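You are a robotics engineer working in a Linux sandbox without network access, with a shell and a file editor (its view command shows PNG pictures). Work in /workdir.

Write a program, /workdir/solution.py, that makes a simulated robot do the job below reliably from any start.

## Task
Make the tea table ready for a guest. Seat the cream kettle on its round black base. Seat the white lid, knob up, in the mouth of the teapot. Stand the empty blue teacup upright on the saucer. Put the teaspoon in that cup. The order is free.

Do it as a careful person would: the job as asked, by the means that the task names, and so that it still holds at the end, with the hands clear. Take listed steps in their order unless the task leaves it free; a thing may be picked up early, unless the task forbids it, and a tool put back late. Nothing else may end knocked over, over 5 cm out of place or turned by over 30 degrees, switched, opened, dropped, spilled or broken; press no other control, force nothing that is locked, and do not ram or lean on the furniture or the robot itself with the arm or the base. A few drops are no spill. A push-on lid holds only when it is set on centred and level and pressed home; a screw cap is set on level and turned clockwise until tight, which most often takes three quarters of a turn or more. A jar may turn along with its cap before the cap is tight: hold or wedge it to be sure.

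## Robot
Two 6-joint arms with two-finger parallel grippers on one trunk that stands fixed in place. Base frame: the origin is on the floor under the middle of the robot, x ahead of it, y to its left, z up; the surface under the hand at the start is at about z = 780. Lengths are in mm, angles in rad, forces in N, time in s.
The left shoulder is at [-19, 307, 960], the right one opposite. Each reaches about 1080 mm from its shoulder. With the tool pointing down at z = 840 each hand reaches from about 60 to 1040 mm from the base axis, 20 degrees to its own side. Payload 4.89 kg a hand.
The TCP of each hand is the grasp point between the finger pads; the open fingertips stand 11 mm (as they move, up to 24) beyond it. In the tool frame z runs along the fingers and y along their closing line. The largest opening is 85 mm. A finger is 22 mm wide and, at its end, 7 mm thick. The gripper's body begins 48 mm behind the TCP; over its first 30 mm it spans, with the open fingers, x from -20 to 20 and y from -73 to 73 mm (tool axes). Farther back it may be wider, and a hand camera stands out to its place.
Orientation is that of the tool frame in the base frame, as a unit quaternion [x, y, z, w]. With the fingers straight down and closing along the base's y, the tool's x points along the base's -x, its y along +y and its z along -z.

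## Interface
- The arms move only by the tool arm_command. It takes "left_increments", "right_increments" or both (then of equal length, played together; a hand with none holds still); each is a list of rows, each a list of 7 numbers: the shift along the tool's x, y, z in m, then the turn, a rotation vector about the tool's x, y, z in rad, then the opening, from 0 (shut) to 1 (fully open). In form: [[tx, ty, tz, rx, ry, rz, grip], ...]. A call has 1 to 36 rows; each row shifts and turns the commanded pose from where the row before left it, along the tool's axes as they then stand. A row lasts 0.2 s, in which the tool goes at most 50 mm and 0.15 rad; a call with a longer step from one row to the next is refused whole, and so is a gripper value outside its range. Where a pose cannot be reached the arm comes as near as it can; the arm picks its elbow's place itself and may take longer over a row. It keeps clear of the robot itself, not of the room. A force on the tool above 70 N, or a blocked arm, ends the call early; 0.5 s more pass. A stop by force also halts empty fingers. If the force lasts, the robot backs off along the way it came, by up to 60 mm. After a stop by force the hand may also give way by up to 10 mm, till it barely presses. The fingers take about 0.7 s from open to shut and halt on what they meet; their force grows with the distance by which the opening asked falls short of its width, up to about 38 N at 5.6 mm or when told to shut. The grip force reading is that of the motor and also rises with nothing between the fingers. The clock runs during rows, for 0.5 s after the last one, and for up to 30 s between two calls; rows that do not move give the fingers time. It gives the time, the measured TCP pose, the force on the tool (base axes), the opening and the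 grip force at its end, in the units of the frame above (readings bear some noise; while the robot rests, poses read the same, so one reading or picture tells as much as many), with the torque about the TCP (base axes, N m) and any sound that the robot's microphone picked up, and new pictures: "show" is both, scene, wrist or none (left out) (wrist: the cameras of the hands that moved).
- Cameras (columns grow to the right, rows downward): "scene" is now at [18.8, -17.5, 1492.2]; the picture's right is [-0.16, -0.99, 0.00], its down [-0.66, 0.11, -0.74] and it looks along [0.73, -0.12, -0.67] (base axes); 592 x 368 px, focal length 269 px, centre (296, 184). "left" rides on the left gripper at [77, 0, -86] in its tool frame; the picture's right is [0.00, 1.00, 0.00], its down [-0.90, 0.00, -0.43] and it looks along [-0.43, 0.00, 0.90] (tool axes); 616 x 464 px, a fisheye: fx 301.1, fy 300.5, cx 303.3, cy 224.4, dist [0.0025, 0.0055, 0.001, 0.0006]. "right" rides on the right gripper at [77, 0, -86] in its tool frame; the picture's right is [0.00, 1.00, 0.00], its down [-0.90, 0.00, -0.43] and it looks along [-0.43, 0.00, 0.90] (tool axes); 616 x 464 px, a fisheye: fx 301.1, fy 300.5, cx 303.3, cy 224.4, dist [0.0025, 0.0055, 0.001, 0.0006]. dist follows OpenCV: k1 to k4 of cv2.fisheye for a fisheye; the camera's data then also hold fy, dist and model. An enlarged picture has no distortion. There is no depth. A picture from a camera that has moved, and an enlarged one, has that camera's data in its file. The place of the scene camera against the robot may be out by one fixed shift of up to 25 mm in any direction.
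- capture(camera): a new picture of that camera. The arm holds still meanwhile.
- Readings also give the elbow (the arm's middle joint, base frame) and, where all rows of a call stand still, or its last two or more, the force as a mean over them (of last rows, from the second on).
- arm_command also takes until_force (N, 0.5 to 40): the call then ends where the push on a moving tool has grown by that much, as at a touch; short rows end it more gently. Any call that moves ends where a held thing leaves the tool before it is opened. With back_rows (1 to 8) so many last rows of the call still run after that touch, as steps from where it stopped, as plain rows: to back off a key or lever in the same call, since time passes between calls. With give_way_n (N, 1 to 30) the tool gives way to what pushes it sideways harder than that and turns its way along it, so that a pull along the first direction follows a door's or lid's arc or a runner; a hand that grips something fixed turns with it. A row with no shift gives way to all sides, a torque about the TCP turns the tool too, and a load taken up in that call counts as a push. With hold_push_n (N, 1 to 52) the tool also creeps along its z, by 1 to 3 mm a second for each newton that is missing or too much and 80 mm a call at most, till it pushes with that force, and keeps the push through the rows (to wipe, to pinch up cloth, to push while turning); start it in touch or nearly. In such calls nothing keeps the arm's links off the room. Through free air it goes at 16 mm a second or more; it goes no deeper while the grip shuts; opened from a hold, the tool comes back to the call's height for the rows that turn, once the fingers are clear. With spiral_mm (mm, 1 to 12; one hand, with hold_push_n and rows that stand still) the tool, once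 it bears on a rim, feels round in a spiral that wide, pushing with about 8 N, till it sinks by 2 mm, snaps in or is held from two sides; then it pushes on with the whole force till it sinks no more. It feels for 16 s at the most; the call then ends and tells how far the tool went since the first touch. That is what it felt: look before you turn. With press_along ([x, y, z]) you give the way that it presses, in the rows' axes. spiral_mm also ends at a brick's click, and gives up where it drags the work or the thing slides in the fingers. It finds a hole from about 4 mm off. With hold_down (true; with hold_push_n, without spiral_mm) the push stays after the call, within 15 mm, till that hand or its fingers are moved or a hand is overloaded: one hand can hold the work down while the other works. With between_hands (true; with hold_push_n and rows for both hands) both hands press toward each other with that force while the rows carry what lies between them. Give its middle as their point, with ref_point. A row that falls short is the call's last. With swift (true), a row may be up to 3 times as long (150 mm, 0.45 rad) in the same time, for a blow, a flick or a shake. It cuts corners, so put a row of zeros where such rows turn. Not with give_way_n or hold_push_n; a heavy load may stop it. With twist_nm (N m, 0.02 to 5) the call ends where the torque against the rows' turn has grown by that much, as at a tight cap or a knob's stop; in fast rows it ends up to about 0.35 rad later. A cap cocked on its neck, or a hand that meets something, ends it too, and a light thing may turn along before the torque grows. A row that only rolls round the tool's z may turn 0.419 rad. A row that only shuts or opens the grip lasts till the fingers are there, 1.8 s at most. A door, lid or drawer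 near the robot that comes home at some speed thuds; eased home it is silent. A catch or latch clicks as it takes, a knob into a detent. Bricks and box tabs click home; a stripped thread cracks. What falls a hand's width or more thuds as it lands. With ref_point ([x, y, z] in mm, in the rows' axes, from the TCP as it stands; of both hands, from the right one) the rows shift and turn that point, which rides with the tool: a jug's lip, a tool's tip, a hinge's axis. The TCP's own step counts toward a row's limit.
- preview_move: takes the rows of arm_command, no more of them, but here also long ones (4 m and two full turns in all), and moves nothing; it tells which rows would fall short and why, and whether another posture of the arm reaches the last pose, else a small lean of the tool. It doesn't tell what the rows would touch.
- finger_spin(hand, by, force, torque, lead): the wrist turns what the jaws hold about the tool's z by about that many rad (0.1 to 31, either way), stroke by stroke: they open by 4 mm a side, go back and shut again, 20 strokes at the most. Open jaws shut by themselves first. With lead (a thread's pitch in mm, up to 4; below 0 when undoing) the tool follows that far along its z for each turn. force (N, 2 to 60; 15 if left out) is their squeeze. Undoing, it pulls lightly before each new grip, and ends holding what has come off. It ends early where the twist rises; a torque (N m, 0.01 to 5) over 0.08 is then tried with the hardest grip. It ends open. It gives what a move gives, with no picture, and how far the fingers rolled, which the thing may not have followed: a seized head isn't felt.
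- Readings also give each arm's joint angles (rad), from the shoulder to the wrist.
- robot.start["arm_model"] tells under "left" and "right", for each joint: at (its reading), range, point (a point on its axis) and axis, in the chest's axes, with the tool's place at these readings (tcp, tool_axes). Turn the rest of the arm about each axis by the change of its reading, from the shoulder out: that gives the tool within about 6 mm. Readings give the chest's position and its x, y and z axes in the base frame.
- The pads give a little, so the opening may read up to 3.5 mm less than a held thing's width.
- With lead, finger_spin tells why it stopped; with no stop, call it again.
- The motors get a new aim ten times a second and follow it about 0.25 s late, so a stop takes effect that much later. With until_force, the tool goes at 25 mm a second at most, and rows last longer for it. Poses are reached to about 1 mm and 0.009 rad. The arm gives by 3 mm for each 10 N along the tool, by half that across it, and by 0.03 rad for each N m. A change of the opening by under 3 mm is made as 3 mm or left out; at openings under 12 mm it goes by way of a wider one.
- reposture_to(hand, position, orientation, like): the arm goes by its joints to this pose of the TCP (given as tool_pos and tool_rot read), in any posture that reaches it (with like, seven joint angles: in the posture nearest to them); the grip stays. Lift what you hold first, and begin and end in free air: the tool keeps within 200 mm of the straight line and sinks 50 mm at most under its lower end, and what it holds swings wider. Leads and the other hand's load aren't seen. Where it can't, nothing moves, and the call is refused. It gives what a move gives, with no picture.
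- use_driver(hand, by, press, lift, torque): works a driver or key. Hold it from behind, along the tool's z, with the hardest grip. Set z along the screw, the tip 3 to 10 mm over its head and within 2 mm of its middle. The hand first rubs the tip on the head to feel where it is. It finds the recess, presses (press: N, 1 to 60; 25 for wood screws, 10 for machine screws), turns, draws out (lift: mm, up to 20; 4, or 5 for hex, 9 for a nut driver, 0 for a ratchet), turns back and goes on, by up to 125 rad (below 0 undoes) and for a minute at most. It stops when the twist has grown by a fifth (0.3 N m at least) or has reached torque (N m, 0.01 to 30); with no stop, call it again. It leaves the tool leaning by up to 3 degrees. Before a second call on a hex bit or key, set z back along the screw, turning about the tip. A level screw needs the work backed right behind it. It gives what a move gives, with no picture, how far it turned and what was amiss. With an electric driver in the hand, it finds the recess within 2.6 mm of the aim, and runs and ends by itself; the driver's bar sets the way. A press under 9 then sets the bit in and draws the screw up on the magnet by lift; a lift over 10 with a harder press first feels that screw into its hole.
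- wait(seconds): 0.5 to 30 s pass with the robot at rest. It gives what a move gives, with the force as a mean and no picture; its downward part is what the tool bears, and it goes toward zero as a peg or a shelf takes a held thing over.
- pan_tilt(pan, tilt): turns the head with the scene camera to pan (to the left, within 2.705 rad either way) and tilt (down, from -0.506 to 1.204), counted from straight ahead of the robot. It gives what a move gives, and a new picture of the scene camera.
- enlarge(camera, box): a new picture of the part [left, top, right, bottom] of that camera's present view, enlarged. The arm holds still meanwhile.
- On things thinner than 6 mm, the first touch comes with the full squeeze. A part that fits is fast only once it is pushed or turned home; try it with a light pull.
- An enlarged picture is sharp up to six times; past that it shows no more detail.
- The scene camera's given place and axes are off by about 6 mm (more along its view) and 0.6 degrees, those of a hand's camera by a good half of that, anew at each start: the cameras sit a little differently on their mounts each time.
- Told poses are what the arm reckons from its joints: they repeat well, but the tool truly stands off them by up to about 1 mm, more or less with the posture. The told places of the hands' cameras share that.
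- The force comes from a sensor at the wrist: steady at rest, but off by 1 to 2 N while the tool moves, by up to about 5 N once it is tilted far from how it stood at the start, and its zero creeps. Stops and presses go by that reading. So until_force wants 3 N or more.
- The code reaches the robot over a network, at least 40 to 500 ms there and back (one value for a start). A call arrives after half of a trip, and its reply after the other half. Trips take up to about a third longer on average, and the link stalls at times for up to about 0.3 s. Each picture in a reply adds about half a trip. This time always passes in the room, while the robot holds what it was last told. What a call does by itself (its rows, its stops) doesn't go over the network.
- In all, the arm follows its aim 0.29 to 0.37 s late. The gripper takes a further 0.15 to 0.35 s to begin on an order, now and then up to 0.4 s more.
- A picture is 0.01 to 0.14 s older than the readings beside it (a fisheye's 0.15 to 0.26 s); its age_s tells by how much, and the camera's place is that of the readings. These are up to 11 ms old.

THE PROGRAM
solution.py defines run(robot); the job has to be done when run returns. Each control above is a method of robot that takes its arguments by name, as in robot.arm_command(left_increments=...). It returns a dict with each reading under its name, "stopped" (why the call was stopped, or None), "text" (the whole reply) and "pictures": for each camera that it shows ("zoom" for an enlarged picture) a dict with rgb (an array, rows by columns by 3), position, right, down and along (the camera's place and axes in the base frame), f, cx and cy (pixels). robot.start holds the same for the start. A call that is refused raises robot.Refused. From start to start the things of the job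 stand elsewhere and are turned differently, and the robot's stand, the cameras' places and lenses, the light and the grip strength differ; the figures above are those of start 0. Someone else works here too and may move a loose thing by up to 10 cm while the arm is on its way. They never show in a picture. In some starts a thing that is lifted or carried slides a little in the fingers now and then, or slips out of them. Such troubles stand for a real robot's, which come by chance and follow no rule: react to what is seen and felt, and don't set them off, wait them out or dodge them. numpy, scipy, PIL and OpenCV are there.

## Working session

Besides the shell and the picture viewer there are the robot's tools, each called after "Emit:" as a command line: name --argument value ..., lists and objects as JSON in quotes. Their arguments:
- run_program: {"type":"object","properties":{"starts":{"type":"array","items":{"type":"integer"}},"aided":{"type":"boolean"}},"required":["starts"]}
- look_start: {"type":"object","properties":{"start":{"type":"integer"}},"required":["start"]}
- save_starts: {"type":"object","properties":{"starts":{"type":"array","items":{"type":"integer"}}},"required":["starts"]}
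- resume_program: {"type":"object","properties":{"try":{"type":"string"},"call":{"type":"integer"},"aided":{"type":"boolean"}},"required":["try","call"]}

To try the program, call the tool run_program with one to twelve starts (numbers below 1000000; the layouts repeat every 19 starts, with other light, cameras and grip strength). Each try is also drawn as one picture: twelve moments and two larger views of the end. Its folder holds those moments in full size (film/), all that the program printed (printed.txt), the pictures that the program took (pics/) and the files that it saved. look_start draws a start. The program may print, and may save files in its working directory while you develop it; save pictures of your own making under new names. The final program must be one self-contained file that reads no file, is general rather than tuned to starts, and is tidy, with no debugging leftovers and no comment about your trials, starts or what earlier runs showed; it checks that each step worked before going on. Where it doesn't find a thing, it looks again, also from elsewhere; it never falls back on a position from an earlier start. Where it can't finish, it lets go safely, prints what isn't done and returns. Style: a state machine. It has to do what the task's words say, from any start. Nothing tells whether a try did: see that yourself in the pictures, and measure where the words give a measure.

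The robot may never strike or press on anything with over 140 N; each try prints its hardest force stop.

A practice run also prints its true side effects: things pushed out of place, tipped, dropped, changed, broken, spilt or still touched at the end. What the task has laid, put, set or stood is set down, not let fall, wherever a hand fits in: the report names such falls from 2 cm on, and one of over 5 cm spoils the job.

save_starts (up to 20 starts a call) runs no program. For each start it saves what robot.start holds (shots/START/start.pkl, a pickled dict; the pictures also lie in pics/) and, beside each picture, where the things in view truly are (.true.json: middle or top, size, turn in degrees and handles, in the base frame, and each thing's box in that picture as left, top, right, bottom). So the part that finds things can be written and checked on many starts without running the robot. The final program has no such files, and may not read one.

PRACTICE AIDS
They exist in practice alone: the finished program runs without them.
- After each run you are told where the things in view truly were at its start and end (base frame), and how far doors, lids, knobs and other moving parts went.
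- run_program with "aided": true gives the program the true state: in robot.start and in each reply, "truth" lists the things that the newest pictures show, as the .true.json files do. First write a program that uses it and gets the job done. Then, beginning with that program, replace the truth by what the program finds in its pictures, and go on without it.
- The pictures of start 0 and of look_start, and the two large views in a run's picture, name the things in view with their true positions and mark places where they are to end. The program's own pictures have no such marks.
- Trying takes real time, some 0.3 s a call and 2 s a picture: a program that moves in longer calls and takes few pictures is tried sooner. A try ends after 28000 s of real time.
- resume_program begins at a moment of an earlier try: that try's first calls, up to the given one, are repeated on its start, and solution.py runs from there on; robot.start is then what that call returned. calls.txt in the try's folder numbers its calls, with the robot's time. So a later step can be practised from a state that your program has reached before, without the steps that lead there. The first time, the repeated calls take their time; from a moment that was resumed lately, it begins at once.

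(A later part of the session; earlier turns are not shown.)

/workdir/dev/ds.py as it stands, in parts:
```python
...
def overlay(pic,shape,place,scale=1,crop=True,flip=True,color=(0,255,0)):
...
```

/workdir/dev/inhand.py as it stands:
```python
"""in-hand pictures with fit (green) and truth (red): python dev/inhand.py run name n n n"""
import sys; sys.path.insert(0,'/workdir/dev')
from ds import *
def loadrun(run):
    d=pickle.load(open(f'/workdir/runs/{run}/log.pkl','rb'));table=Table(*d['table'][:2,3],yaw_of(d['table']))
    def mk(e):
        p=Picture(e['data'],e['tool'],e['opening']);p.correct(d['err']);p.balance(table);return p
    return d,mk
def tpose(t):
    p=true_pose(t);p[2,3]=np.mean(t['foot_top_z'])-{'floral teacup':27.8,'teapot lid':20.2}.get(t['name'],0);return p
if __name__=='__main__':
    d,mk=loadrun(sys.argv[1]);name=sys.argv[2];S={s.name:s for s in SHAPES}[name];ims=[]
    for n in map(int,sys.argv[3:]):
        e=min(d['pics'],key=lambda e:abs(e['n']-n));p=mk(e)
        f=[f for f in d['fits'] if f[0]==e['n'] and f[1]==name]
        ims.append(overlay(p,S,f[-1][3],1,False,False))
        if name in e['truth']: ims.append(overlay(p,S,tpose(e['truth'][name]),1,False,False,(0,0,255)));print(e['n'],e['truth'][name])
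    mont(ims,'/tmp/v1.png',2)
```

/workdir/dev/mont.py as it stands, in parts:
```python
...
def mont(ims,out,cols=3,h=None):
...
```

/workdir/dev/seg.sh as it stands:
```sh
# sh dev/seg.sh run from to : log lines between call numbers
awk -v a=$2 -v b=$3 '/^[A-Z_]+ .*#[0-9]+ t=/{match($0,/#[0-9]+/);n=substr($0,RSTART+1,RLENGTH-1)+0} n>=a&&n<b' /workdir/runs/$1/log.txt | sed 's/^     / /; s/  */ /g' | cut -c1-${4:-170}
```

```bash
cd /workdir; cat parts/50_arm.py; sh dev/seg.sh 027_start212 84 110 200
```

```text
# ---------------------------------------------------------------- the arm and the room

JOINTS = [0, 1, 3, 4, 5, 6]
RETREATS = [(70, 0), (0, 90), (60, 80), (20, 200), (150, 60), (150, 200), (260, 150), (260, 300)]
VIEW_CHANGES = sorted(
    (lean + 0.4 * abs(swing) + farther / 500 + 0.15 * abs(spin), lean, swing, farther, spin)
    for lean, swing, farther, spin in product(
        np.arange(0, 1.1, 0.1), (0, -0.3, 0.3, -0.6, 0.6), (0, 60, 130), (0, -1.4, 1.4)))


class Kinematics:
    """A six-joint arm with three parallel joints. Works on whole arrays of poses or postures."""

    def __init__(self, start, side):
        model = start["arm_model"][side]
        points, axes = np.array(model["point"])[JOINTS], np.array(model["axis"])[JOINTS]
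        self.sign = 1.0 if side == "right" else -1.0
        self.shoulder = points[0] + start["chest position"]
        self.upper, self.fore = length(np.cross(points[2:4] - points[1:3], axes[1]))
        self.offset = abs((points[4] - points[0]) @ axes[1])
        self.wrist = abs((points[5] - points[4]) @ axes[4])
        self.hand = abs((model["tcp"] - points[4]) @ axes[5])
        self.low, self.high = np.array(model["range"])[JOINTS].T + [[0.08], [-0.08]]

    def outward(self, point):
        return bearing(point - self.shoulder)

    def forward(self, q):
        """The tool's poses, and spheres that enclose the links."""
        azimuth = self.sign * q[:, 0]
        out, inward = heading(azimuth), self.sign * heading(azimuth + np.pi / 2)

        def pitched(angle):
            return out * np.sin(angle)[:, None] + UP * np.cos(angle)[:, None]

        elbow = self.shoulder + self.upper * pitched(q[:, 1])
        bend = elbow + self.fore * pitched(q[:, 1] + q[:, 2])
        pitch = q[:, 1] + q[:, 2] - q[:, 3]
        link = pitched(pitch + np.pi / 2)
        first = bend + self.offset * inward
        second = first + self.wrist * link
        z = inward * np.cos(q[:, 4:5]) - pitched(pitch) * np.sin(q[:, 4:5])
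        x = -link * np.cos(q[:, 5:]) - self.sign * np.cross(z, link) * np.sin(q[:, 5:])
        tools = np.tile(np.eye(4), (len(q), 1, 1))
        tools[:, :3] = np.stack([x, np.cross(z, x), z, second + self.hand * z], -1)
        balls = [(elbow, 70), (elbow + self.offset * inward, 75), (bend - 10 * inward, 55),
                 ((bend + first) / 2, 50), (first - 15 * link, 55), ((first + second) / 2, 50),
                 (second - 15 * z, 55)]
        balls += [(elbow + share * (bend - elbow), 55) for share in (0.2, 0.4, 0.6, 0.8)]
        return tools, np.stack([np.c_[centre, np.full(len(q), radius)] for centre, radius in balls], 1)

    def inverse(self, tools, flipped):
        """The joint angles for these poses, and whether each is within easy reach."""
        x, z = tools[:, :3, 0], tools[:, :3, 2]
        second = tools[:, :3, 3] - self.hand * z - self.shoulder
        radius = np.maximum(length(second[:, :2]), self.offset)
        azimuth = bearing(second) - self.sign * np.arcsin(self.offset / radius)
        out, inward = heading(azimuth), self.sign * heading(azimuth + np.pi / 2)
        way = -1.0 if flipped else 1.0
        q5 = way * np.arccos(np.clip(dot(z, inward), -1, 1))
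        pitch = np.arctan2(-way * dot(z, out), -way * z[:, 2])
        link = out * np.cos(pitch)[:, None] - UP * np.sin(pitch)[:, None]
        first = second - self.wrist * link
        ahead, above = dot(first, out), first[:, 2]
        cosine = (ahead ** 2 + above ** 2 - self.upper ** 2 - self.fore ** 2) / (2 * self.upper * self.fore)
        q3 = np.arccos(np.clip(cosine, -1, 1))
        q2 = np.arctan2(ahead, above) - np.arctan2(self.fore * np.sin(q3), self.upper + self.fore * np.cos(q3))
        middle = (self.low[3] + self.high[3]) / 2
        q4 = middle + wrap(q2 + q3 - pitch - middle)
        q6 = self.sign * np.arctan2(-dot(x, np.cross(z, link)), -dot(x, link))
        q = np.stack([self.sign * azimuth, q2, q3, q4, q5, q6], -1)
        easy = (q3 > 0.22) & (np.abs(np.sin(q5)) > 0.3) & (radius > 300)
        return q, easy & (q > self.low).all(-1) & (q < self.high).all(-1)


def gripper_balls(opening):
    """Spheres (x, y, z, radius) in the tool frame that enclose the hand and its camera."""
    tip, half = fingertip(opening), opening / 2
    finger = np.array([(6, half + 3.5, tip - 5, 5), (-6, half + 3.5, tip - 5, 5),
                       (5, half + 5, tip - 18, 7), (-5, half + 5, tip - 18, 7),
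                       (0, half + 15, tip - 40, 16), (0, half / 2 + 34, -45, 18), (0, 42 + opening / 10, -68, 22)])
    body = [(0, 0, -70, 26), (0, 0, -100, 42), (0, 0, -145, 44), (0, 0, -195, 48),
            (-42, 0, -85, 22), (55, 0, -100, 14), (81, 0, -95, 22)]
    return np.vstack([finger, finger * [1, -1, 1, 1], body])


class Room:
    """What is in the way: the table, upright cylinders on it, walls behind it and furniture beside it."""

    def __init__(self, table):
        self.table = table
        self.things = {}
        self.walls = []
        for axis, way in product((0, 1), (-1, 1)):
            normal = way * table.pose[:3, axis]
            distance = normal @ table.pose[:3, 3] + TABLE_SIZE[axis] / 2
            if distance > 0:
                self.walls.append((normal, distance + 25, axis == 0))

    def clearance(self, balls, without=(), floor=True):
        """The least distance of the spheres (last but one axis) from the room."""
        centres, z = balls[..., :3], balls[..., 2]
        free = np.hypot(np.maximum(self.table.inset(centres) + 230, 0), np.maximum(z - TABLE_Z - 100, 0))
        if floor:
            free = np.minimum(free, z - TABLE_Z)
        for normal, distance, has_shelf in self.walls:
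            ahead = distance - centres @ normal
            depth, under = (170, 1360) if has_shelf else (50, 1300)
            free = np.minimum(free, np.minimum(ahead, np.maximum(ahead - depth, under - z)))
        return (np.minimum(free, self.distance(centres, without)) - balls[..., 3]).min(-1)

    def cylinders(self, without):
        return np.reshape([row for name, rows in self.things.items() if name not in without for row in rows], (-1, 5))

    def distance(self, points, without=()):
        """How far each point is from the things on the table."""
        x, y, radius, low, high = self.cylinders(without).T
        aside = np.hypot(points[..., 0:1] - x, points[..., 1:2] - y) - radius
        over = np.maximum(low - points[..., 2:], points[..., 2:] - high)
        outside = np.hypot(np.maximum(aside, 0), np.maximum(over, 0))
        return (outside + np.minimum(np.maximum(aside, over), 0)).min(-1, initial=np.inf)


class Arm:
    """One arm with its hand and camera: plans its ways through the room and follows them."""

    def __init__(self, robot, side, room):
        self.robot, self.side, self.room = robot, side, room
        self.kinematics = Kinematics(robot.start, side)
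        self.state = robot.start
        self.opening = min(self.width, FULL_OPENING)
        self.camera_error = np.zeros(6)
        self.load = np.zeros((0, 4))

    def reading(self, name):
        return np.array(self.state[f"{self.side}_{name}"], float)

    @property
    def tool(self):
        return pose(self.reading("tool_pos"), Rotation.from_quat(self.reading("tool_rot")).as_matrix())

    @property
    def posture(self):
        return self.reading("joint angles")[JOINTS]

    @property
    def flipped(self):
        return self.posture[4] < 0

    @property
    def width(self):
        return float(self.reading("width"))

    @property
    def burden(self):
        return -self.reading("contact_force")[2]

    def clearance(self, postures, opening, load=None, without=(), floor=True):
        tools, links = self.kinematics.forward(postures)
        hand = placed(tools, np.vstack([gripper_balls(opening), self.load if load is None else load]))
        return np.minimum(self.room.clearance(links, without), self.room.clearance(hand, without, floor))

    def leeway(self, tools, opening, flipped=False, load=None, **options):
        """The least clearance on the way through these poses; far below zero if out of reach."""
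        postures, easy = self.kinematics.inverse(tools, flipped)
        if not easy.all() or (np.abs(np.diff(postures, axis=0)) > 1).any():
            return -1000.0
        return self.clearance(postures, opening, load, **options).min()

    def command(self, rows, **options):
        self.state = self.robot.arm_command(**{f"{self.side}_increments": rows}, **options)
        return self.state["stopped"]

    def follow(self, tools, step, force=None):
        """Move through the poses by that many mm a row, easing in and out. Tells why it stopped."""
        options = {"until_force": force} if force else {}
        tools = np.concatenate([self.tool[None], tools])
        spins = Rotation.from_matrix(tools[:, :3, :3])
        legs = np.maximum(length(np.diff(tools[:, :3, 3], axis=0)) / step,
                          (spins[:-1].inv() * spins[1:]).magnitude() / min(0.135, step / 150))
        way = np.r_[0, np.cumsum(legs + 1e-9)]
        count = int(way[-1]) + (3 if step > 5 and way[-1] > 1 else 1)
        pace = np.minimum(1, (np.minimum(np.arange(count), np.arange(count)[::-1]) + 1) / 3 + (step <= 5))
        at = np.minimum(np.r_[0, np.cumsum(pace)] / pace.sum() * way[-1], way[-1])
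        spins = Slerp(way, spins)(at)
        places = np.stack([np.interp(at, way, tools[:, i, 3]) for i in range(3)], -1)
        rows = np.c_[spins[:-1].inv().apply(np.diff(places, axis=0)) / 1000,
                     (spins[:-1].inv() * spins[1:]).as_rotvec(),
                     np.full(count, self.opening / FULL_OPENING)].tolist()
        for first in range(0, count, 36):
            stopped = self.command(rows[first:first + 36], **options)
            if stopped:
                return stopped
        return None

    def move(self, tools, step=45.0, force=None):
        """Follow the poses to their end, or raise."""
        tools = tools.reshape(-1, 4, 4)
        stopped = self.follow(tools, step, force)
        if stopped:
            raise Trouble(f"a move was cut short ({stopped})")
        if length(self.tool[:3, 3] - tools[-1, :3, 3]) > 12:
            raise Trouble("a move fell short of its goal")

    def feel(self, tool, step, force):
        """Move slowly to a pose, but stop at a touch. Tells how much of the way is left."""
        stopped = self.follow(tool.reshape(-1, 4, 4), step, force)
        return length(self.tool[:3, 3] - tool.reshape(-1, 4, 4)[-1, :3, 3]) if stopped else 0.0

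    def settle(self, goal):
        """Take out what the last move left over."""
        for _ in range(2):
            rest = np.linalg.inv(self.tool) @ goal
            if length(rest[:3, 3]) > 0.7 or length(turn_vector(rest[:3, :3])) > 0.005:
                self.move(goal, 10)

    def set_opening(self, opening):
        self.opening = opening
        self.command([[0, 0, 0, 0, 0, 0, opening / FULL_OPENING]] * 2)

    def rest(self, seconds=0.5):
        self.state = self.robot.wait(seconds=seconds)

    def retreats(self, posture):
        """The posture itself, and those with the tool raised and drawn toward the robot."""
        tool = self.kinematics.forward(posture[None])[0][0]
        home = -heading(self.kinematics.outward(tool[:3, 3]))
        tools = np.array([shifted(tool, up * UP + back * home) for up, back in RETREATS])
        postures, easy = self.kinematics.inverse(tools, posture[4] < 0)
        return [posture, *postures[easy & (np.abs(postures[:, 5] - posture[5]) < 1.5)]]

    def escape(self, posture, opening):
        """Postures that lead from this one into the open, each the roomiest in plain reach of the last."""
        way = [posture]
        for spread in (0.1, 0.2, 0.3, 0.3, 0.3):
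            near = way[-1] + spread * TRIALS[1:300] ** 3
            near = np.r_[way[-1:], near[self.kinematics.inverse(self.kinematics.forward(near)[0], posture[4] < 0)[1]]]
            free = np.array([self.clearance(leg, opening) for leg in np.linspace(way[-1], near, 8)])
            if free[0, 0] < 80:
                way.append(near[np.where(free.min(0) > min(free[0, 0] - 0.5, 20), free[-1], -np.inf).argmax()])
        return way

    def route(self, goal):
        """Postures from here to the goal's posture that keep clear of the room, or None."""
        opening = max(self.opening, min(self.width, FULL_OPENING))
        at_ends = self.clearance(np.stack([self.posture, goal]), opening).min()
        best = (min(at_ends - 1, 8.0), None)
        for tight in (False, True):
            out, back = (self.escape(end, opening) if tight else [end] for end in (self.posture, goal))
            ways = [out + [a, b] + back[::-1] for a, b in product(self.retreats(out[-1]), self.retreats(back[-1]))]
            for way in sorted(ways, key=lambda way: length(np.diff(way, axis=0)[:, :4]).sum()):
                postures = trace(way, 0.04)
                best = max(best, (self.clearance(postures, opening).min(), postures), key=lambda entry: entry[0])
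                if best[1] is not None and best[0] >= min(at_ends - 1, 20.0):
                    return best[1]
        return best[1]

    def go(self, tool, flipped=False):
        """Bring the tool to a pose in free air."""
        if flipped != self.flipped:
            self.flip_wrist()
        postures, easy = self.kinematics.inverse(tool[None], flipped)
        way = self.route(postures[0]) if easy[0] else None
        if way is None:
            raise Trouble("no clear way for the arm")
        self.move(np.concatenate([self.kinematics.forward(way)[0], tool[None]]))

    def rest_pose(self, flipped):
        """A pose high over the table and close to the robot."""
        azimuth = self.kinematics.outward(self.room.table.pose[:3, 3]) - self.kinematics.sign * 0.2
        return pose(self.kinematics.shoulder + 600 * heading(azimuth) + 330 * UP,
                    tool_axes(azimuth, 1.2, np.pi * flipped))

    def flip_wrist(self):
        """Change to the wrist's other posture."""
        flipped = self.flipped
        self.go(self.rest_pose(flipped), flipped)
        after = self.rest_pose(not flipped)
        like = np.insert(self.kinematics.inverse(after[None], not flipped)[0][0], 2, 0.0)
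        self.state = self.robot.reposture_to(
            hand=self.side, position=after[:3, 3].tolist(), like=like.tolist(),
            orientation=Rotation.from_matrix(after[:3, :3]).as_quat().tolist())
        if self.flipped == flipped:
            raise Trouble("the wrist did not change its posture")

    def snap(self, centre=None, radius=None):
        """An undistorted picture of the ball around the centre, or of all ahead of the fingers."""
        lens, tool = self.robot.start["pictures"][self.side], self.tool
        height, width = lens["rgb"].shape[:2]
        box = np.array([0.16 * width, 0, 0.84 * width, 0.66 * height])
        if centre is not None:
            ray = apply(np.linalg.inv(tool), centre) - CAMERA_AT
            side = np.array([ray[1], ray @ np.cross(CAMERA_ALONG, [0, 1, 0])])
            middle = (lens["cx"], lens["cy"]) + lens["f"] * unit(side) * np.arctan2(length(side), ray @ CAMERA_ALONG)
            half = lens["f"] * np.clip(radius / length(ray), 0.15, 0.7)
            middle = np.clip(middle, 30, (width - 30, height - 30))
            box = np.clip(np.r_[middle - half, middle + half], 0, (width, height, width, height))
        reply = self.robot.enlarge(camera=self.side, box=[int(edge) for edge in box])
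        picture = Picture(reply["pictures"]["zoom"], tool, min(self.width, FULL_OPENING))
        picture.correct(self.camera_error)
        picture.balance(self.room.table)
        return picture

    def view_pose(self, centre, azimuth, lean, distance, roll=0.0):
        """The pose from which the camera sees the centre clear of the fingers, leaning by that much."""
        aim = turn([0, -0.2, 0]) @ UP
        axes = tool_axes(azimuth, lean, roll) @ turn([0, 0.2, 0])
        return pose(centre - axes @ (CAMERA_AT + distance * aim), axes)

    def look_at(self, centre, radius, distance, lean=0.0, aside=0.0, roll=0.0, without=()):
        """Take a picture from the free viewpoint that comes nearest to the one asked for."""
        azimuth = self.kinematics.outward(centre) + aside
        targets = centre + ring(radius / 2, 0.0, 8)
        best = (np.inf, None)
        for cost, more, swing, farther, spin in VIEW_CHANGES:
            if cost >= best[0]:
                break
            tool = self.view_pose(centre, azimuth + swing, lean + more, distance + farther, roll + spin)
            if self.leeway(tool[None], FULL_OPENING) > 25:
                sight = np.linspace(apply(tool, CAMERA_AT), targets, 25)[:-2]
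                hidden = (self.room.distance(sight, without) < 0).any(0).mean()
                best = min(best, (cost + 1.5 * hidden, tool), key=lambda entry: entry[0])
        if best[1] is None:
            raise Trouble("no free viewpoint")
        self.go(best[1])
        self.rest()
        return self.snap(centre, radius)


CARRY kettle #87 t=160
 loose kettle 0.89 [ 890.9 -488.6] z42.2 yaw171 tilt0.4 d[2. 0.1 0.6] TRUE [ 890.1 -487.9] z42 yaw171 tilt0
CARRY kettle #90 t=166
 loose kettle 0.89 [ 961.2 -446.4] z41.9 yaw171 tilt0.4 d[ 0.4 -0.2 0.8] TRUE [ 960.1 -445.9] z41 yaw171 tilt0
LIFT_OVER kettle #92 t=167
DROP kettle 91 from target
PUT_DOWN kettle #93 t=172
 #94 stopped: stopped in row 11 (right hand): [[2.1, -4.2, -5.8]]
 #95 stopped: stopped in row 5 (right hand): [[0.2, -5.2, -2.9]]
 #96 opening 51: w 51.5 ff 0 F [ 0.2 -5.2 -2.9]->[ 0.3 -3.5 3.5] tool [ 964. -387.9 1017.1]
CHOOSE kettle #97 t=185
LOOK kettle #97 t=185
 find kettle 0.17 [ 998.1 -409. ] z0.0 yaw-27 tilt0.0 TRUE(nose down) [ 990.7 -392.2] z5 yaw152 tilt19.9
 fit kettle 0.36 [1049.2 -405.9] z9.6 yaw166 tilt0.0 d[-6.5 0.4 -8.4] TRUE(nose down) [ 990.7 -392.2] z5 yaw152 tilt19.9
 loose kettle 0.32 [1046.5 -406.5] z15.9 yaw168 tilt2.7 d[-9.3 -0.2 -2.1] TRUE(nose down) [ 990.7 -392.2] z5 yaw152 tilt19.9
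 find kettle 0.20 [ 991.5 -412.8] z0.0 yaw-16 tilt0.0 TRUE(nose down) [ 990.7 -392.2] z5 yaw152 tilt19.9
 fit kettle 0.33 [1046.7 -406. ] z18.8 yaw168 tilt0.0 d[-9.1 0.3 0.8] TRUE(nose down) [ 990.7 -392.2] z5 yaw152 tilt19.9
 loose kettle 0.39 [1050.1 -407.3] z17.8 yaw171 tilt5.5 d[-5.7 -1. -0.2] TRUE(nose down) [ 990.7 -392.2] z5 yaw152 tilt19.9
 find kettle 0.19 [1055.4 -413.2] z0.0 yaw166 tilt0.0 TRUE(nose down) [ 990.7 -392.2] z5 yaw152 tilt19.9
 fit kettle 0.32 [1053.3 -408.5] z10.8 yaw167 tilt0.0 d[-2.5 -2.2 -7.2] TRUE(nose down) [ 990.7 -392.2] z5 yaw152 tilt19.9
 loose kettle 0.32 [1050.1 -408.1] z14.2 yaw167 tilt1.0 d[-5.7 -1.8 -3.8] TRUE(nose down) [ 990.7 -392.2] z5 yaw152 tilt19.9
look: the kettle is not near its last place
RECOVER kettle #108 t=206
CHOOSE kettle #108 t=206
SURVEY kettle #108 t=206
 find kettle 0.23 [1049.3 -405.9] z0.0 yaw156 tilt0.0 TRUE(nose down) [ 990.7 -392.2] z5 yaw152 tilt19.9
 fit kettle 0.33 [1046.9 -405.7] z14.2 yaw166 tilt0.0 d[-8.9 0.6 -3.8] TRUE(nose down) [ 990.7 -392.2] z5 yaw152 tilt19.9
 loose kettle 0.38 [1044.7 -404.9] z16.9 yaw166 tilt4.1 d[-11. 1.3 -1.1] TRUE(nose down) [ 990.7 -392.2] z5 yaw152 tilt19.9
 find base 0.11 [1106.4 -331.4] z0.0 yaw0 tilt0.0 TRUE [1137. -368.] z0 yaw53 tilt0
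 fit base 0.75 [1136.1 -368.7] z0.0 yaw0 tilt0.0 d[0.8 0.4 0. ] TRUE [1137. -368.] z0 yaw53 tilt0
 find teapot 0.18 [682. 79.6] z0.0 yaw17 tilt0.0 TRUE [ 953.3 -155.7] z0 yaw154 tilt0
 fit teapot 0.82 [ 952.5 -155.8] z0.0 yaw154 tilt0.0 d[0.3 0. 0. ] TRUE [ 953.3 -155.7] z0 yaw154 tilt0
 find cup 0.92 [ 663.4 -352.1] z0.0 yaw25 tilt0.0 TRUE [ 663.8 -352.2] z0 yaw25 tilt0
 fit cup 0.92 [ 663.4 -352.1] z0.0 yaw25 tilt0.0 d[ 0.5 -0.1 0. ] TRUE [ 663.8 -352.2] z0 yaw25 tilt0
 fit cup 0.92 [ 663.4 -352.1] z0.0 yaw25 tilt0.0 d[-0. 0. 0.] TRUE [ 663.8 -352.2] z0 yaw25 tilt0
 find full cup 0.46 [573.5 50. ] z0.0 yaw0 tilt0.0 
 fit full cup 0.92 [573.5 50. ] z0.0 yaw0 tilt0.0 d[-0. 0.3 0. ] 
 fit full cup 0.91 [573.5 50. ] z0.0 yaw0 tilt0.0 d[-0. 0. 0.] 
 find lid 0.35 [683.6 130.3] z0.0 yaw0 tilt0.0 TRUE [ 953. -155.] z109 yaw-110 tilt0
 fit lid 0.86 [ 953.4 -155.1] z109.3 yaw4 tilt0.0 d[ 0.1 -1.1 0.6] TRUE [ 953. -155.] z109 yaw-110 tilt0
 find saucer 0.75 [ 530.3 -233.6] z0.0 yaw0 tilt0.0 TRUE [ 530. -233.] z0 yaw78 tilt0
 fit saucer 0.95 [ 530.3 -233.6] z0.0 yaw0 tilt0.0 d[-0.1 -0. 0. ] TRUE [ 530. -233.] z0 yaw78 tilt0
 fit saucer 0.95 [ 530.3 -233.6] z0.0 yaw0 tilt0.0 d[-0. -0. 0.] TRUE [ 530. -233.] z0 yaw78 tilt0
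 find spoon 0.93 [ 746.1 -112.7] z0.0 yaw147 tilt0.0 TRUE [ 746.3 -112.1] z0 yaw147 tilt0
 fit spoon 0.94 [ 746.1 -112.7] z0.0 yaw147 tilt0.0 d[ 1.3 -0.1 0. ] TRUE [ 746.3 -112.1] z0 yaw147 tilt0
 fit spoon 0.94 [ 746.1 -112.7] z0.0 yaw147 tilt0.0 d[-0.1 0. 0. ] TRUE [ 746.3 -112.1] z0 yaw147 tilt0
```

```bash
cd /workdir; ls runs/027_start212 runs/027_start212/film | head -40; cat > /tmp/k1.py <<'E'
import sys; sys.path.insert(0,'/workdir/dev')
from inhand import *
ims=[]
for run,n0 in (('027_start212',97),('027_start216',83)):
    d,mk=loadrun(run)
    es=[e for e in d['pics'] if e['n']>n0][:3]
    for e in es:
        p=mk(e); print(e['n'],e['truth'].get('kettle'))
        f=[f for f in d['fits'] if f[0]==e['n'] and f[1]=='kettle']
        ims.append(overlay(p,KETTLE,f[-1][3],1,False,False))
mont(ims,'/tmp/v1.png',3)
E
python /tmp/k1.py
```

```text
runs/027_start212:
calls.txt
film
film.png
log.pkl
log.txt
pics
printed.txt
solution.py

runs/027_start212/film:
00_0s.png
01_23s.png
02_45s.png
03_67s.png
04_85s.png
05_112s.png
06_134s.png
07_172s.png
08_206s.png
09_275s.png
10_325s.png
11_407s.png
102 {'name': 'kettle', 'centre': [994.0, -394.0, 948.0], 'size': [219.0, 156.0, 196.0], 'yaw': 152.0, 'tilt': 18, 'foot_top_z': [812.0, 1083.0], 'handles': [[910.0, -352.0, 938.0]]}
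105 {'name': 'kettle', 'centre': [994.0, -394.0, 948.0], 'size': [219.0, 156.0, 196.0], 'yaw': 152.0, 'tilt': 18, 'foot_top_z': [812.0, 1083.0], 'handles': [[910.0, -352.0, 938.0]]}
108 {'name': 'kettle', 'centre': [994.0, -394.0, 948.0], 'size': [219.0, 156.0, 196.0], 'yaw': 152.0, 'tilt': 18, 'foot_top_z': [812.0, 1083.0], 'handles': [[910.0, -352.0, 938.0]]}
88 {'name': 'kettle', 'centre': [1026.0, 467.0, 951.0], 'size': [219.0, 156.0, 196.0], 'yaw': -172.0, 'tilt': 17, 'foot_top_z': [824.0, 1078.0], 'handles': [[932.0, 449.0, 955.0]]}
91 {'name': 'kettle', 'centre': [1026.0, 467.0, 951.0], 'size': [219.0, 156.0, 196.0], 'yaw': -172.0, 'tilt': 17, 'foot_top_z': [824.0, 1078.0], 'handles': [[932.0, 449.0, 955.0]]}
94 {'name': 'kettle', 'centre': [1026.0, 467.0, 951.0], 'size': [219.0, 156.0, 196.0], 'yaw': -172.0, 'tilt': 17, 'foot_top_z': [824.0, 1078.0], 'handles': [[932.0, 449.0, 955.0]]}
```

View /tmp/v1.png

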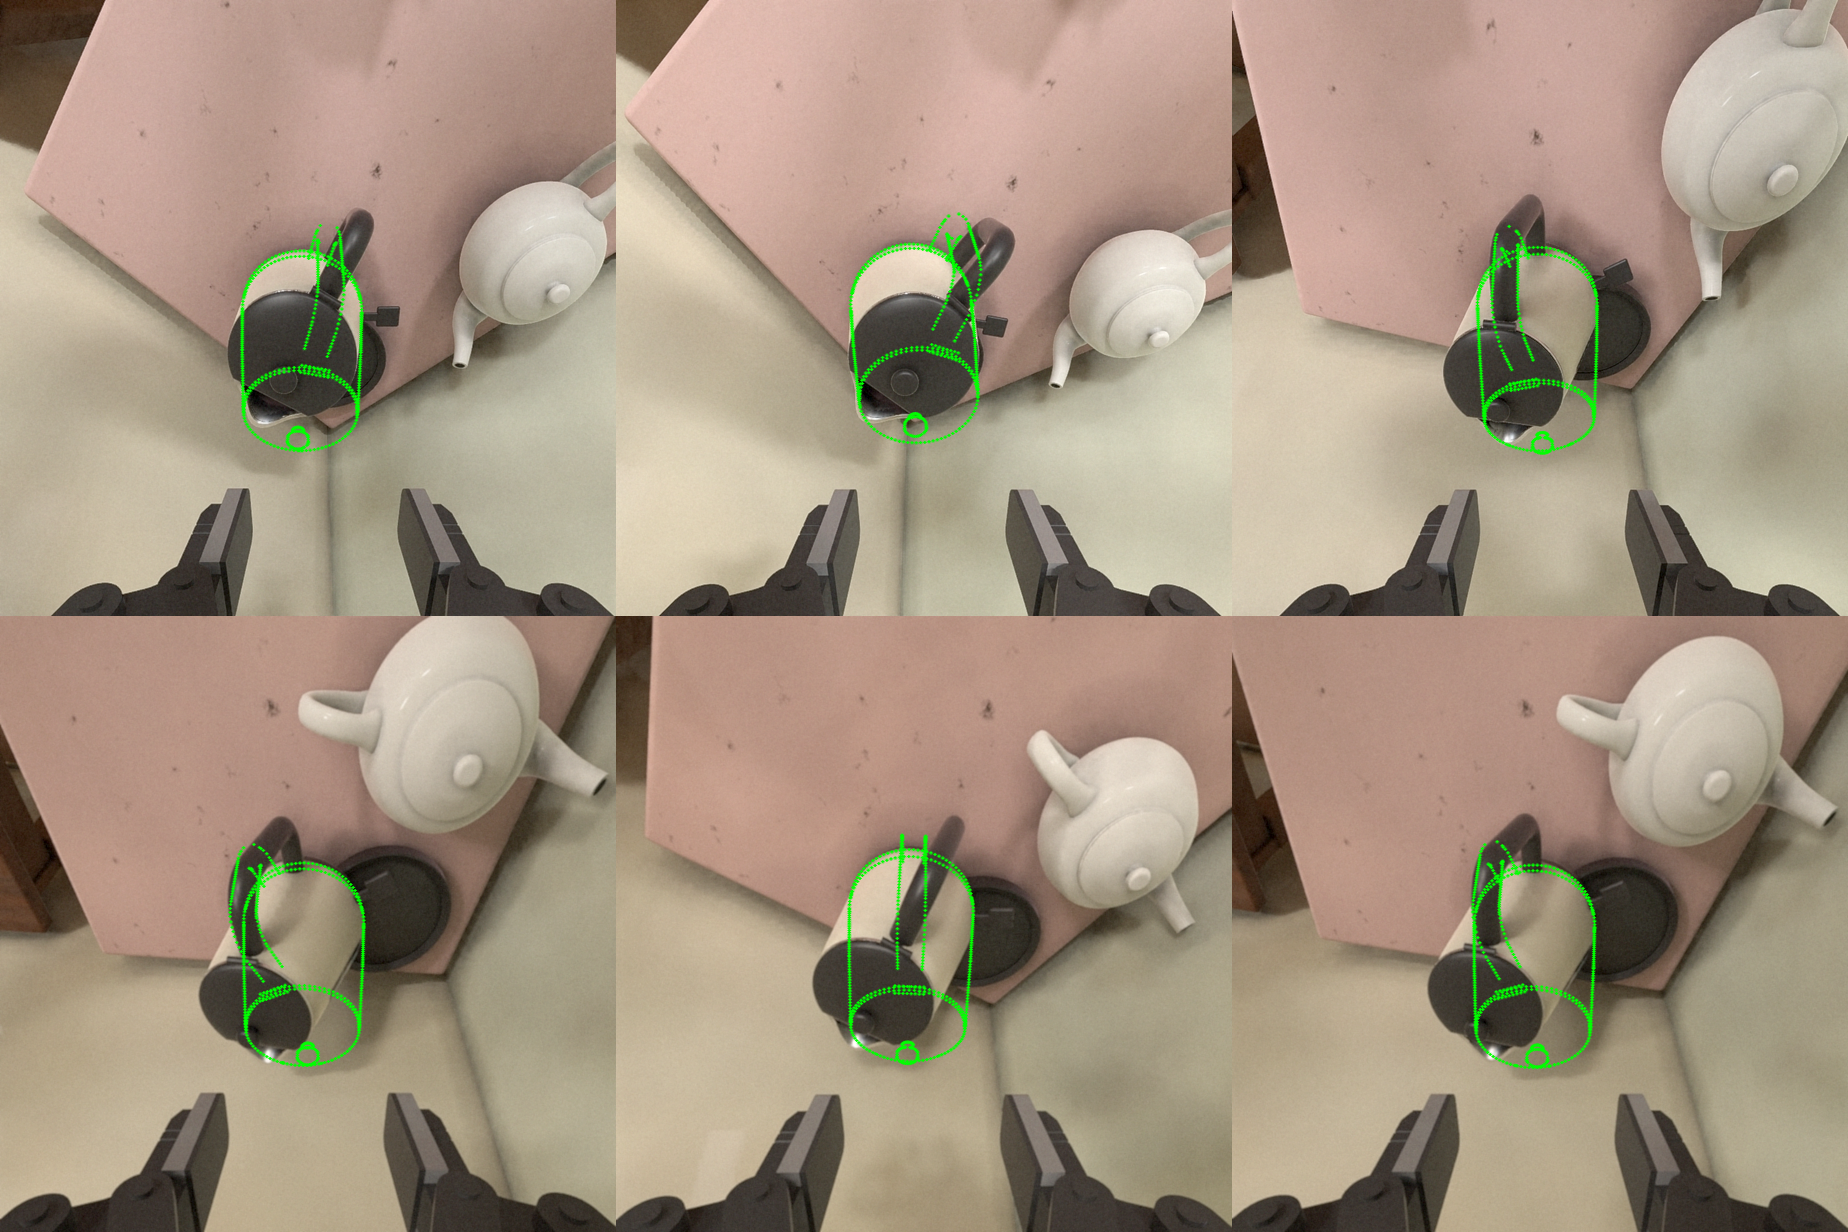

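```bash
cd /workdir; grep -l -E "kettle (has|is not seen)" runs/02[0-5]*/log.txt runs/01[5-9]*/log.txt; for f in $(grep -l -E "kettle (has|is not seen)" runs/02[0-5]*/log.txt); do echo == $f; grep -E -B7 -A6 "kettle (has|is not seen)" $f | cut -c1-170 | head -40; done
```

```text
runs/025_start207/log.txt
== runs/025_start207/log.txt
     #129 opening 51: w 51.6 ff 0 F [ 1.5 -0.7 -0.1]->[ 1.4 -0.7 -0.5] tool [ 999.5 -306.8 1089.1]
     find kettle 0.17 [ 861.6 -514. ] z0.0 yaw139 tilt0.0  TRUE [ 930.  -539.2] z0 yaw149 tilt0
     fit kettle 0.75 [ 928.9 -537.6] z0.0 yaw149 tilt0.0 d[0.2 1.1 0. ]  TRUE [ 930.  -539.2] z0 yaw149 tilt0
GRASP kettle #134 t=268
     #138 opening 0: w 22.9 ff 33 F [0.  1.8 0. ]->[0.6 2.1 0.1] tool [ 854.5 -491.7  995.3]
CARRY kettle #139 t=282
     loose kettle 0.28 [ 936.9 -549.9] z25.3 yaw148 tilt8.2 d[  8.2 -13.4 -16. ]  TRUE(nose down) [ 915.1 -531.6] z5 yaw148 tilt4.5
carry: the kettle is not seen in the fingers
RECOVER kettle #141 t=283
     loose kettle 0.28 [ 936.6 -550.1] z24.6 yaw148 tilt8.0 d[  7.9 -13.5 -16.8]  TRUE(nose down) [ 915.1 -531.6] z5 yaw148 tilt4.5
PUT_DOWN kettle #143 t=286
     #144 stopped: stopped in row 5 (right hand):  [[-0.1, 2.0, -7.3]]
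     #145 opening 51: w 51.3 ff 0 F [-0.1  2.  -7.3]->[-0.1  2.2  2.3] tool [ 853.7 -490.9 1036.7]
CHOOSE kettle #146 t=296
--
     #222 opening 51: w 51.3 ff 0 F [ 0.9 -0.6 -0.3]->[ 1.  -0.2 -0.3] tool [1000.4 -307.4 1090.4]
     find kettle 0.19 [ 842.5 -510.2] z0.0 yaw140 tilt0.0  TRUE [ 915.3 -534.8] z0 yaw150 tilt0
     fit kettle 0.69 [ 915.1 -533.3] z0.0 yaw150 tilt0.0 d[0.7 1.  0. ]  TRUE [ 915.3 -534.8] z0 yaw150 tilt0
GRASP kettle #227 t=443
     #231 opening 0: w 22.3 ff 32 F [-0.5  1.   0.6]->[ 0.2  2.2 -0.1] tool [ 837.7 -489.6  994.5]
CARRY kettle #232 t=457
     loose kettle 0.91 [ 903.4 -528.3] z20.5 yaw151 tilt3.4 d[-10.    5.1 -19.7]  TRUE(nose down) [ 904.5 -530. ] z21 yaw150 tilt3.2
The kettle has slid in the fingers.
PUT_DOWN kettle #234 t=458
     #235 stopped: stopped in row 11 (right hand):  [[-1.0, 2.1, -9.9]]
     #236 opening 51: w 50.8 ff 0 F [-1.   2.1 -9.9]->[-3.6  4.2 -2.4] tool [ 837.1 -488.2 1014.6]
CHOOSE kettle #237 t=469
LOOK kettle #237 t=469
     find kettle 0.60 [ 909.2 -531.6] z0.0 yaw150 tilt0.0  TRUE [ 910.3 -532.8] z0 yaw150 tilt0
```

```bash
cd /workdir; cat parts/10_head.py
```

```text
"""Make the tea table ready: cup on saucer, spoon in cup, lid in teapot, kettle on base.

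One arm does the work, the one nearer to the table. Its camera is calibrated on the specks of
the table top; things are found by their known shapes and colours. A state machine then takes
each job through look, grasp, carry, set down and check. Lengths are in mm, angles in rad.
"""
from dataclasses import dataclass
from enum import Enum
from itertools import product

import cv2
import numpy as np
from scipy.ndimage import gaussian_filter1d, maximum_filter1d
from scipy.optimize import least_squares
from scipy.spatial.transform import Rotation, Slerp

UP = np.array([0.0, 0.0, 1.0])

TABLE_Z = 840.0
TABLE_SIZE = np.array([890.0, 530.0])

FULL_OPENING = 85.0
CAMERA_AT = np.array([77.0, 0.0, -86.0])
CAMERA_ALONG = np.array([-0.4323, 0.0, 0.9018])


class Trouble(Exception):
    """A step did not work out as it should."""


# ---------------------------------------------------------------- geometry

def unit(v):
    v = np.asarray(v, float)
    return v / (np.linalg.norm(v, axis=-1, keepdims=True) + 1e-12)


def length(v):
    return np.linalg.norm(v, axis=-1)


def dot(a, b):
    return (a * b).sum(-1)


def wrap(angle):
    return (angle + np.pi) % (2 * np.pi) - np.pi


def heading(angle):
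    return np.stack([np.cos(angle), np.sin(angle), np.zeros_like(angle, float)], -1)


def bearing(v):
    return np.arctan2(v[..., 1], v[..., 0])


def turn(rotation_vector):
    return Rotation.from_rotvec(rotation_vector).as_matrix()


def turn_vector(matrix):
    return Rotation.from_matrix(matrix).as_rotvec()


def pose(position, rotation=np.eye(3)):
    matrix = np.eye(4)
    matrix[:3, :3], matrix[:3, 3] = rotation, position
    return matrix


def standing(x, y, height=0.0, yaw=0.0):
    """The pose of an upright thing whose foot is at that height over the table."""
    return pose([x, y, TABLE_Z + height], turn(yaw * UP))


def spun(yaw):
    return pose(np.zeros(3), turn(yaw * UP))


def shifted(start, shift):
    return pose(start[:3, 3] + shift, start[:3, :3])


def drawn_back(tool, distance):
    return shifted(tool, -distance * tool[:3, 2])


def apply(matrix, points):
    return np.asarray(points, float) @ matrix[:3, :3].T + matrix[:3, 3]


def placed(poses, points):
    """The points, or spheres (x, y, z, radius), as they lie at each of the poses."""
    moved = np.tile(np.asarray(points, float), (len(poses), 1, 1))
    moved[..., :3] = points[:, :3] @ poses[:, :3, :3].transpose(0, 2, 1) + poses[:, None, :3, 3]
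    return moved


def yaw_of(matrix):
    return bearing(matrix[:3, 0])


def tilt_of(matrix):
    return np.arccos(np.clip(matrix[2, 2], -1, 1))


def gap(a, b):
    """The level distance between two poses."""
    return length(a[:2, 3] - b[:2, 3])


def tool_axes(azimuth, lean=0.0, roll=0.0):
    """Fingers leaning from straight down toward the azimuth; without roll the camera trails."""
    z = heading(azimuth) * np.sin(lean) - UP * np.cos(lean)
    y = heading(azimuth + np.pi / 2)
    return np.column_stack([np.cross(y, z), y, z]) @ turn(roll * UP)


def line(*corners, spacing=12.0):
    """Poses along straight lines from corner to corner."""
    path = [corners[0][None]]
    for a, b in zip(corners, corners[1:]):
        swing = turn_vector(a[:3, :3].T @ b[:3, :3])
        count = 1 + int(max(length(b[:3, 3] - a[:3, 3]), 250 * length(swing)) / spacing)
        share = np.linspace(0, 1, count + 1)[1:, None]
        leg = np.tile(np.eye(4), (count, 1, 1))
        leg[:, :3, :3] = a[:3, :3] @ turn(share * swing)
        leg[:, :3, 3] = a[:3, 3] + share * (b[:3, 3] - a[:3, 3])
        path.append(leg)
    return np.concatenate(path)


def ring(radius, height, count, phase=0.0):
    return heading(phase + np.arange(count) * 2 * np.pi / count) * radius + height * UP


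def trace(corners, spacing):
    """Evenly spaced points along a line through the corners."""
    corners = np.asarray(corners, float)
    way = np.r_[0, np.cumsum(length(np.diff(corners, axis=0)))]
    at = np.linspace(0, way[-1], 1 + int(np.ceil(way[-1] / spacing)))
    return np.stack([np.interp(at, way, column) for column in corners.T], -1)


def fingertip(opening):
    """How far the fingertips stand beyond the TCP at this opening."""
    return np.sqrt(57.0 ** 2 - (opening / 2 - 6) ** 2) - 33
```

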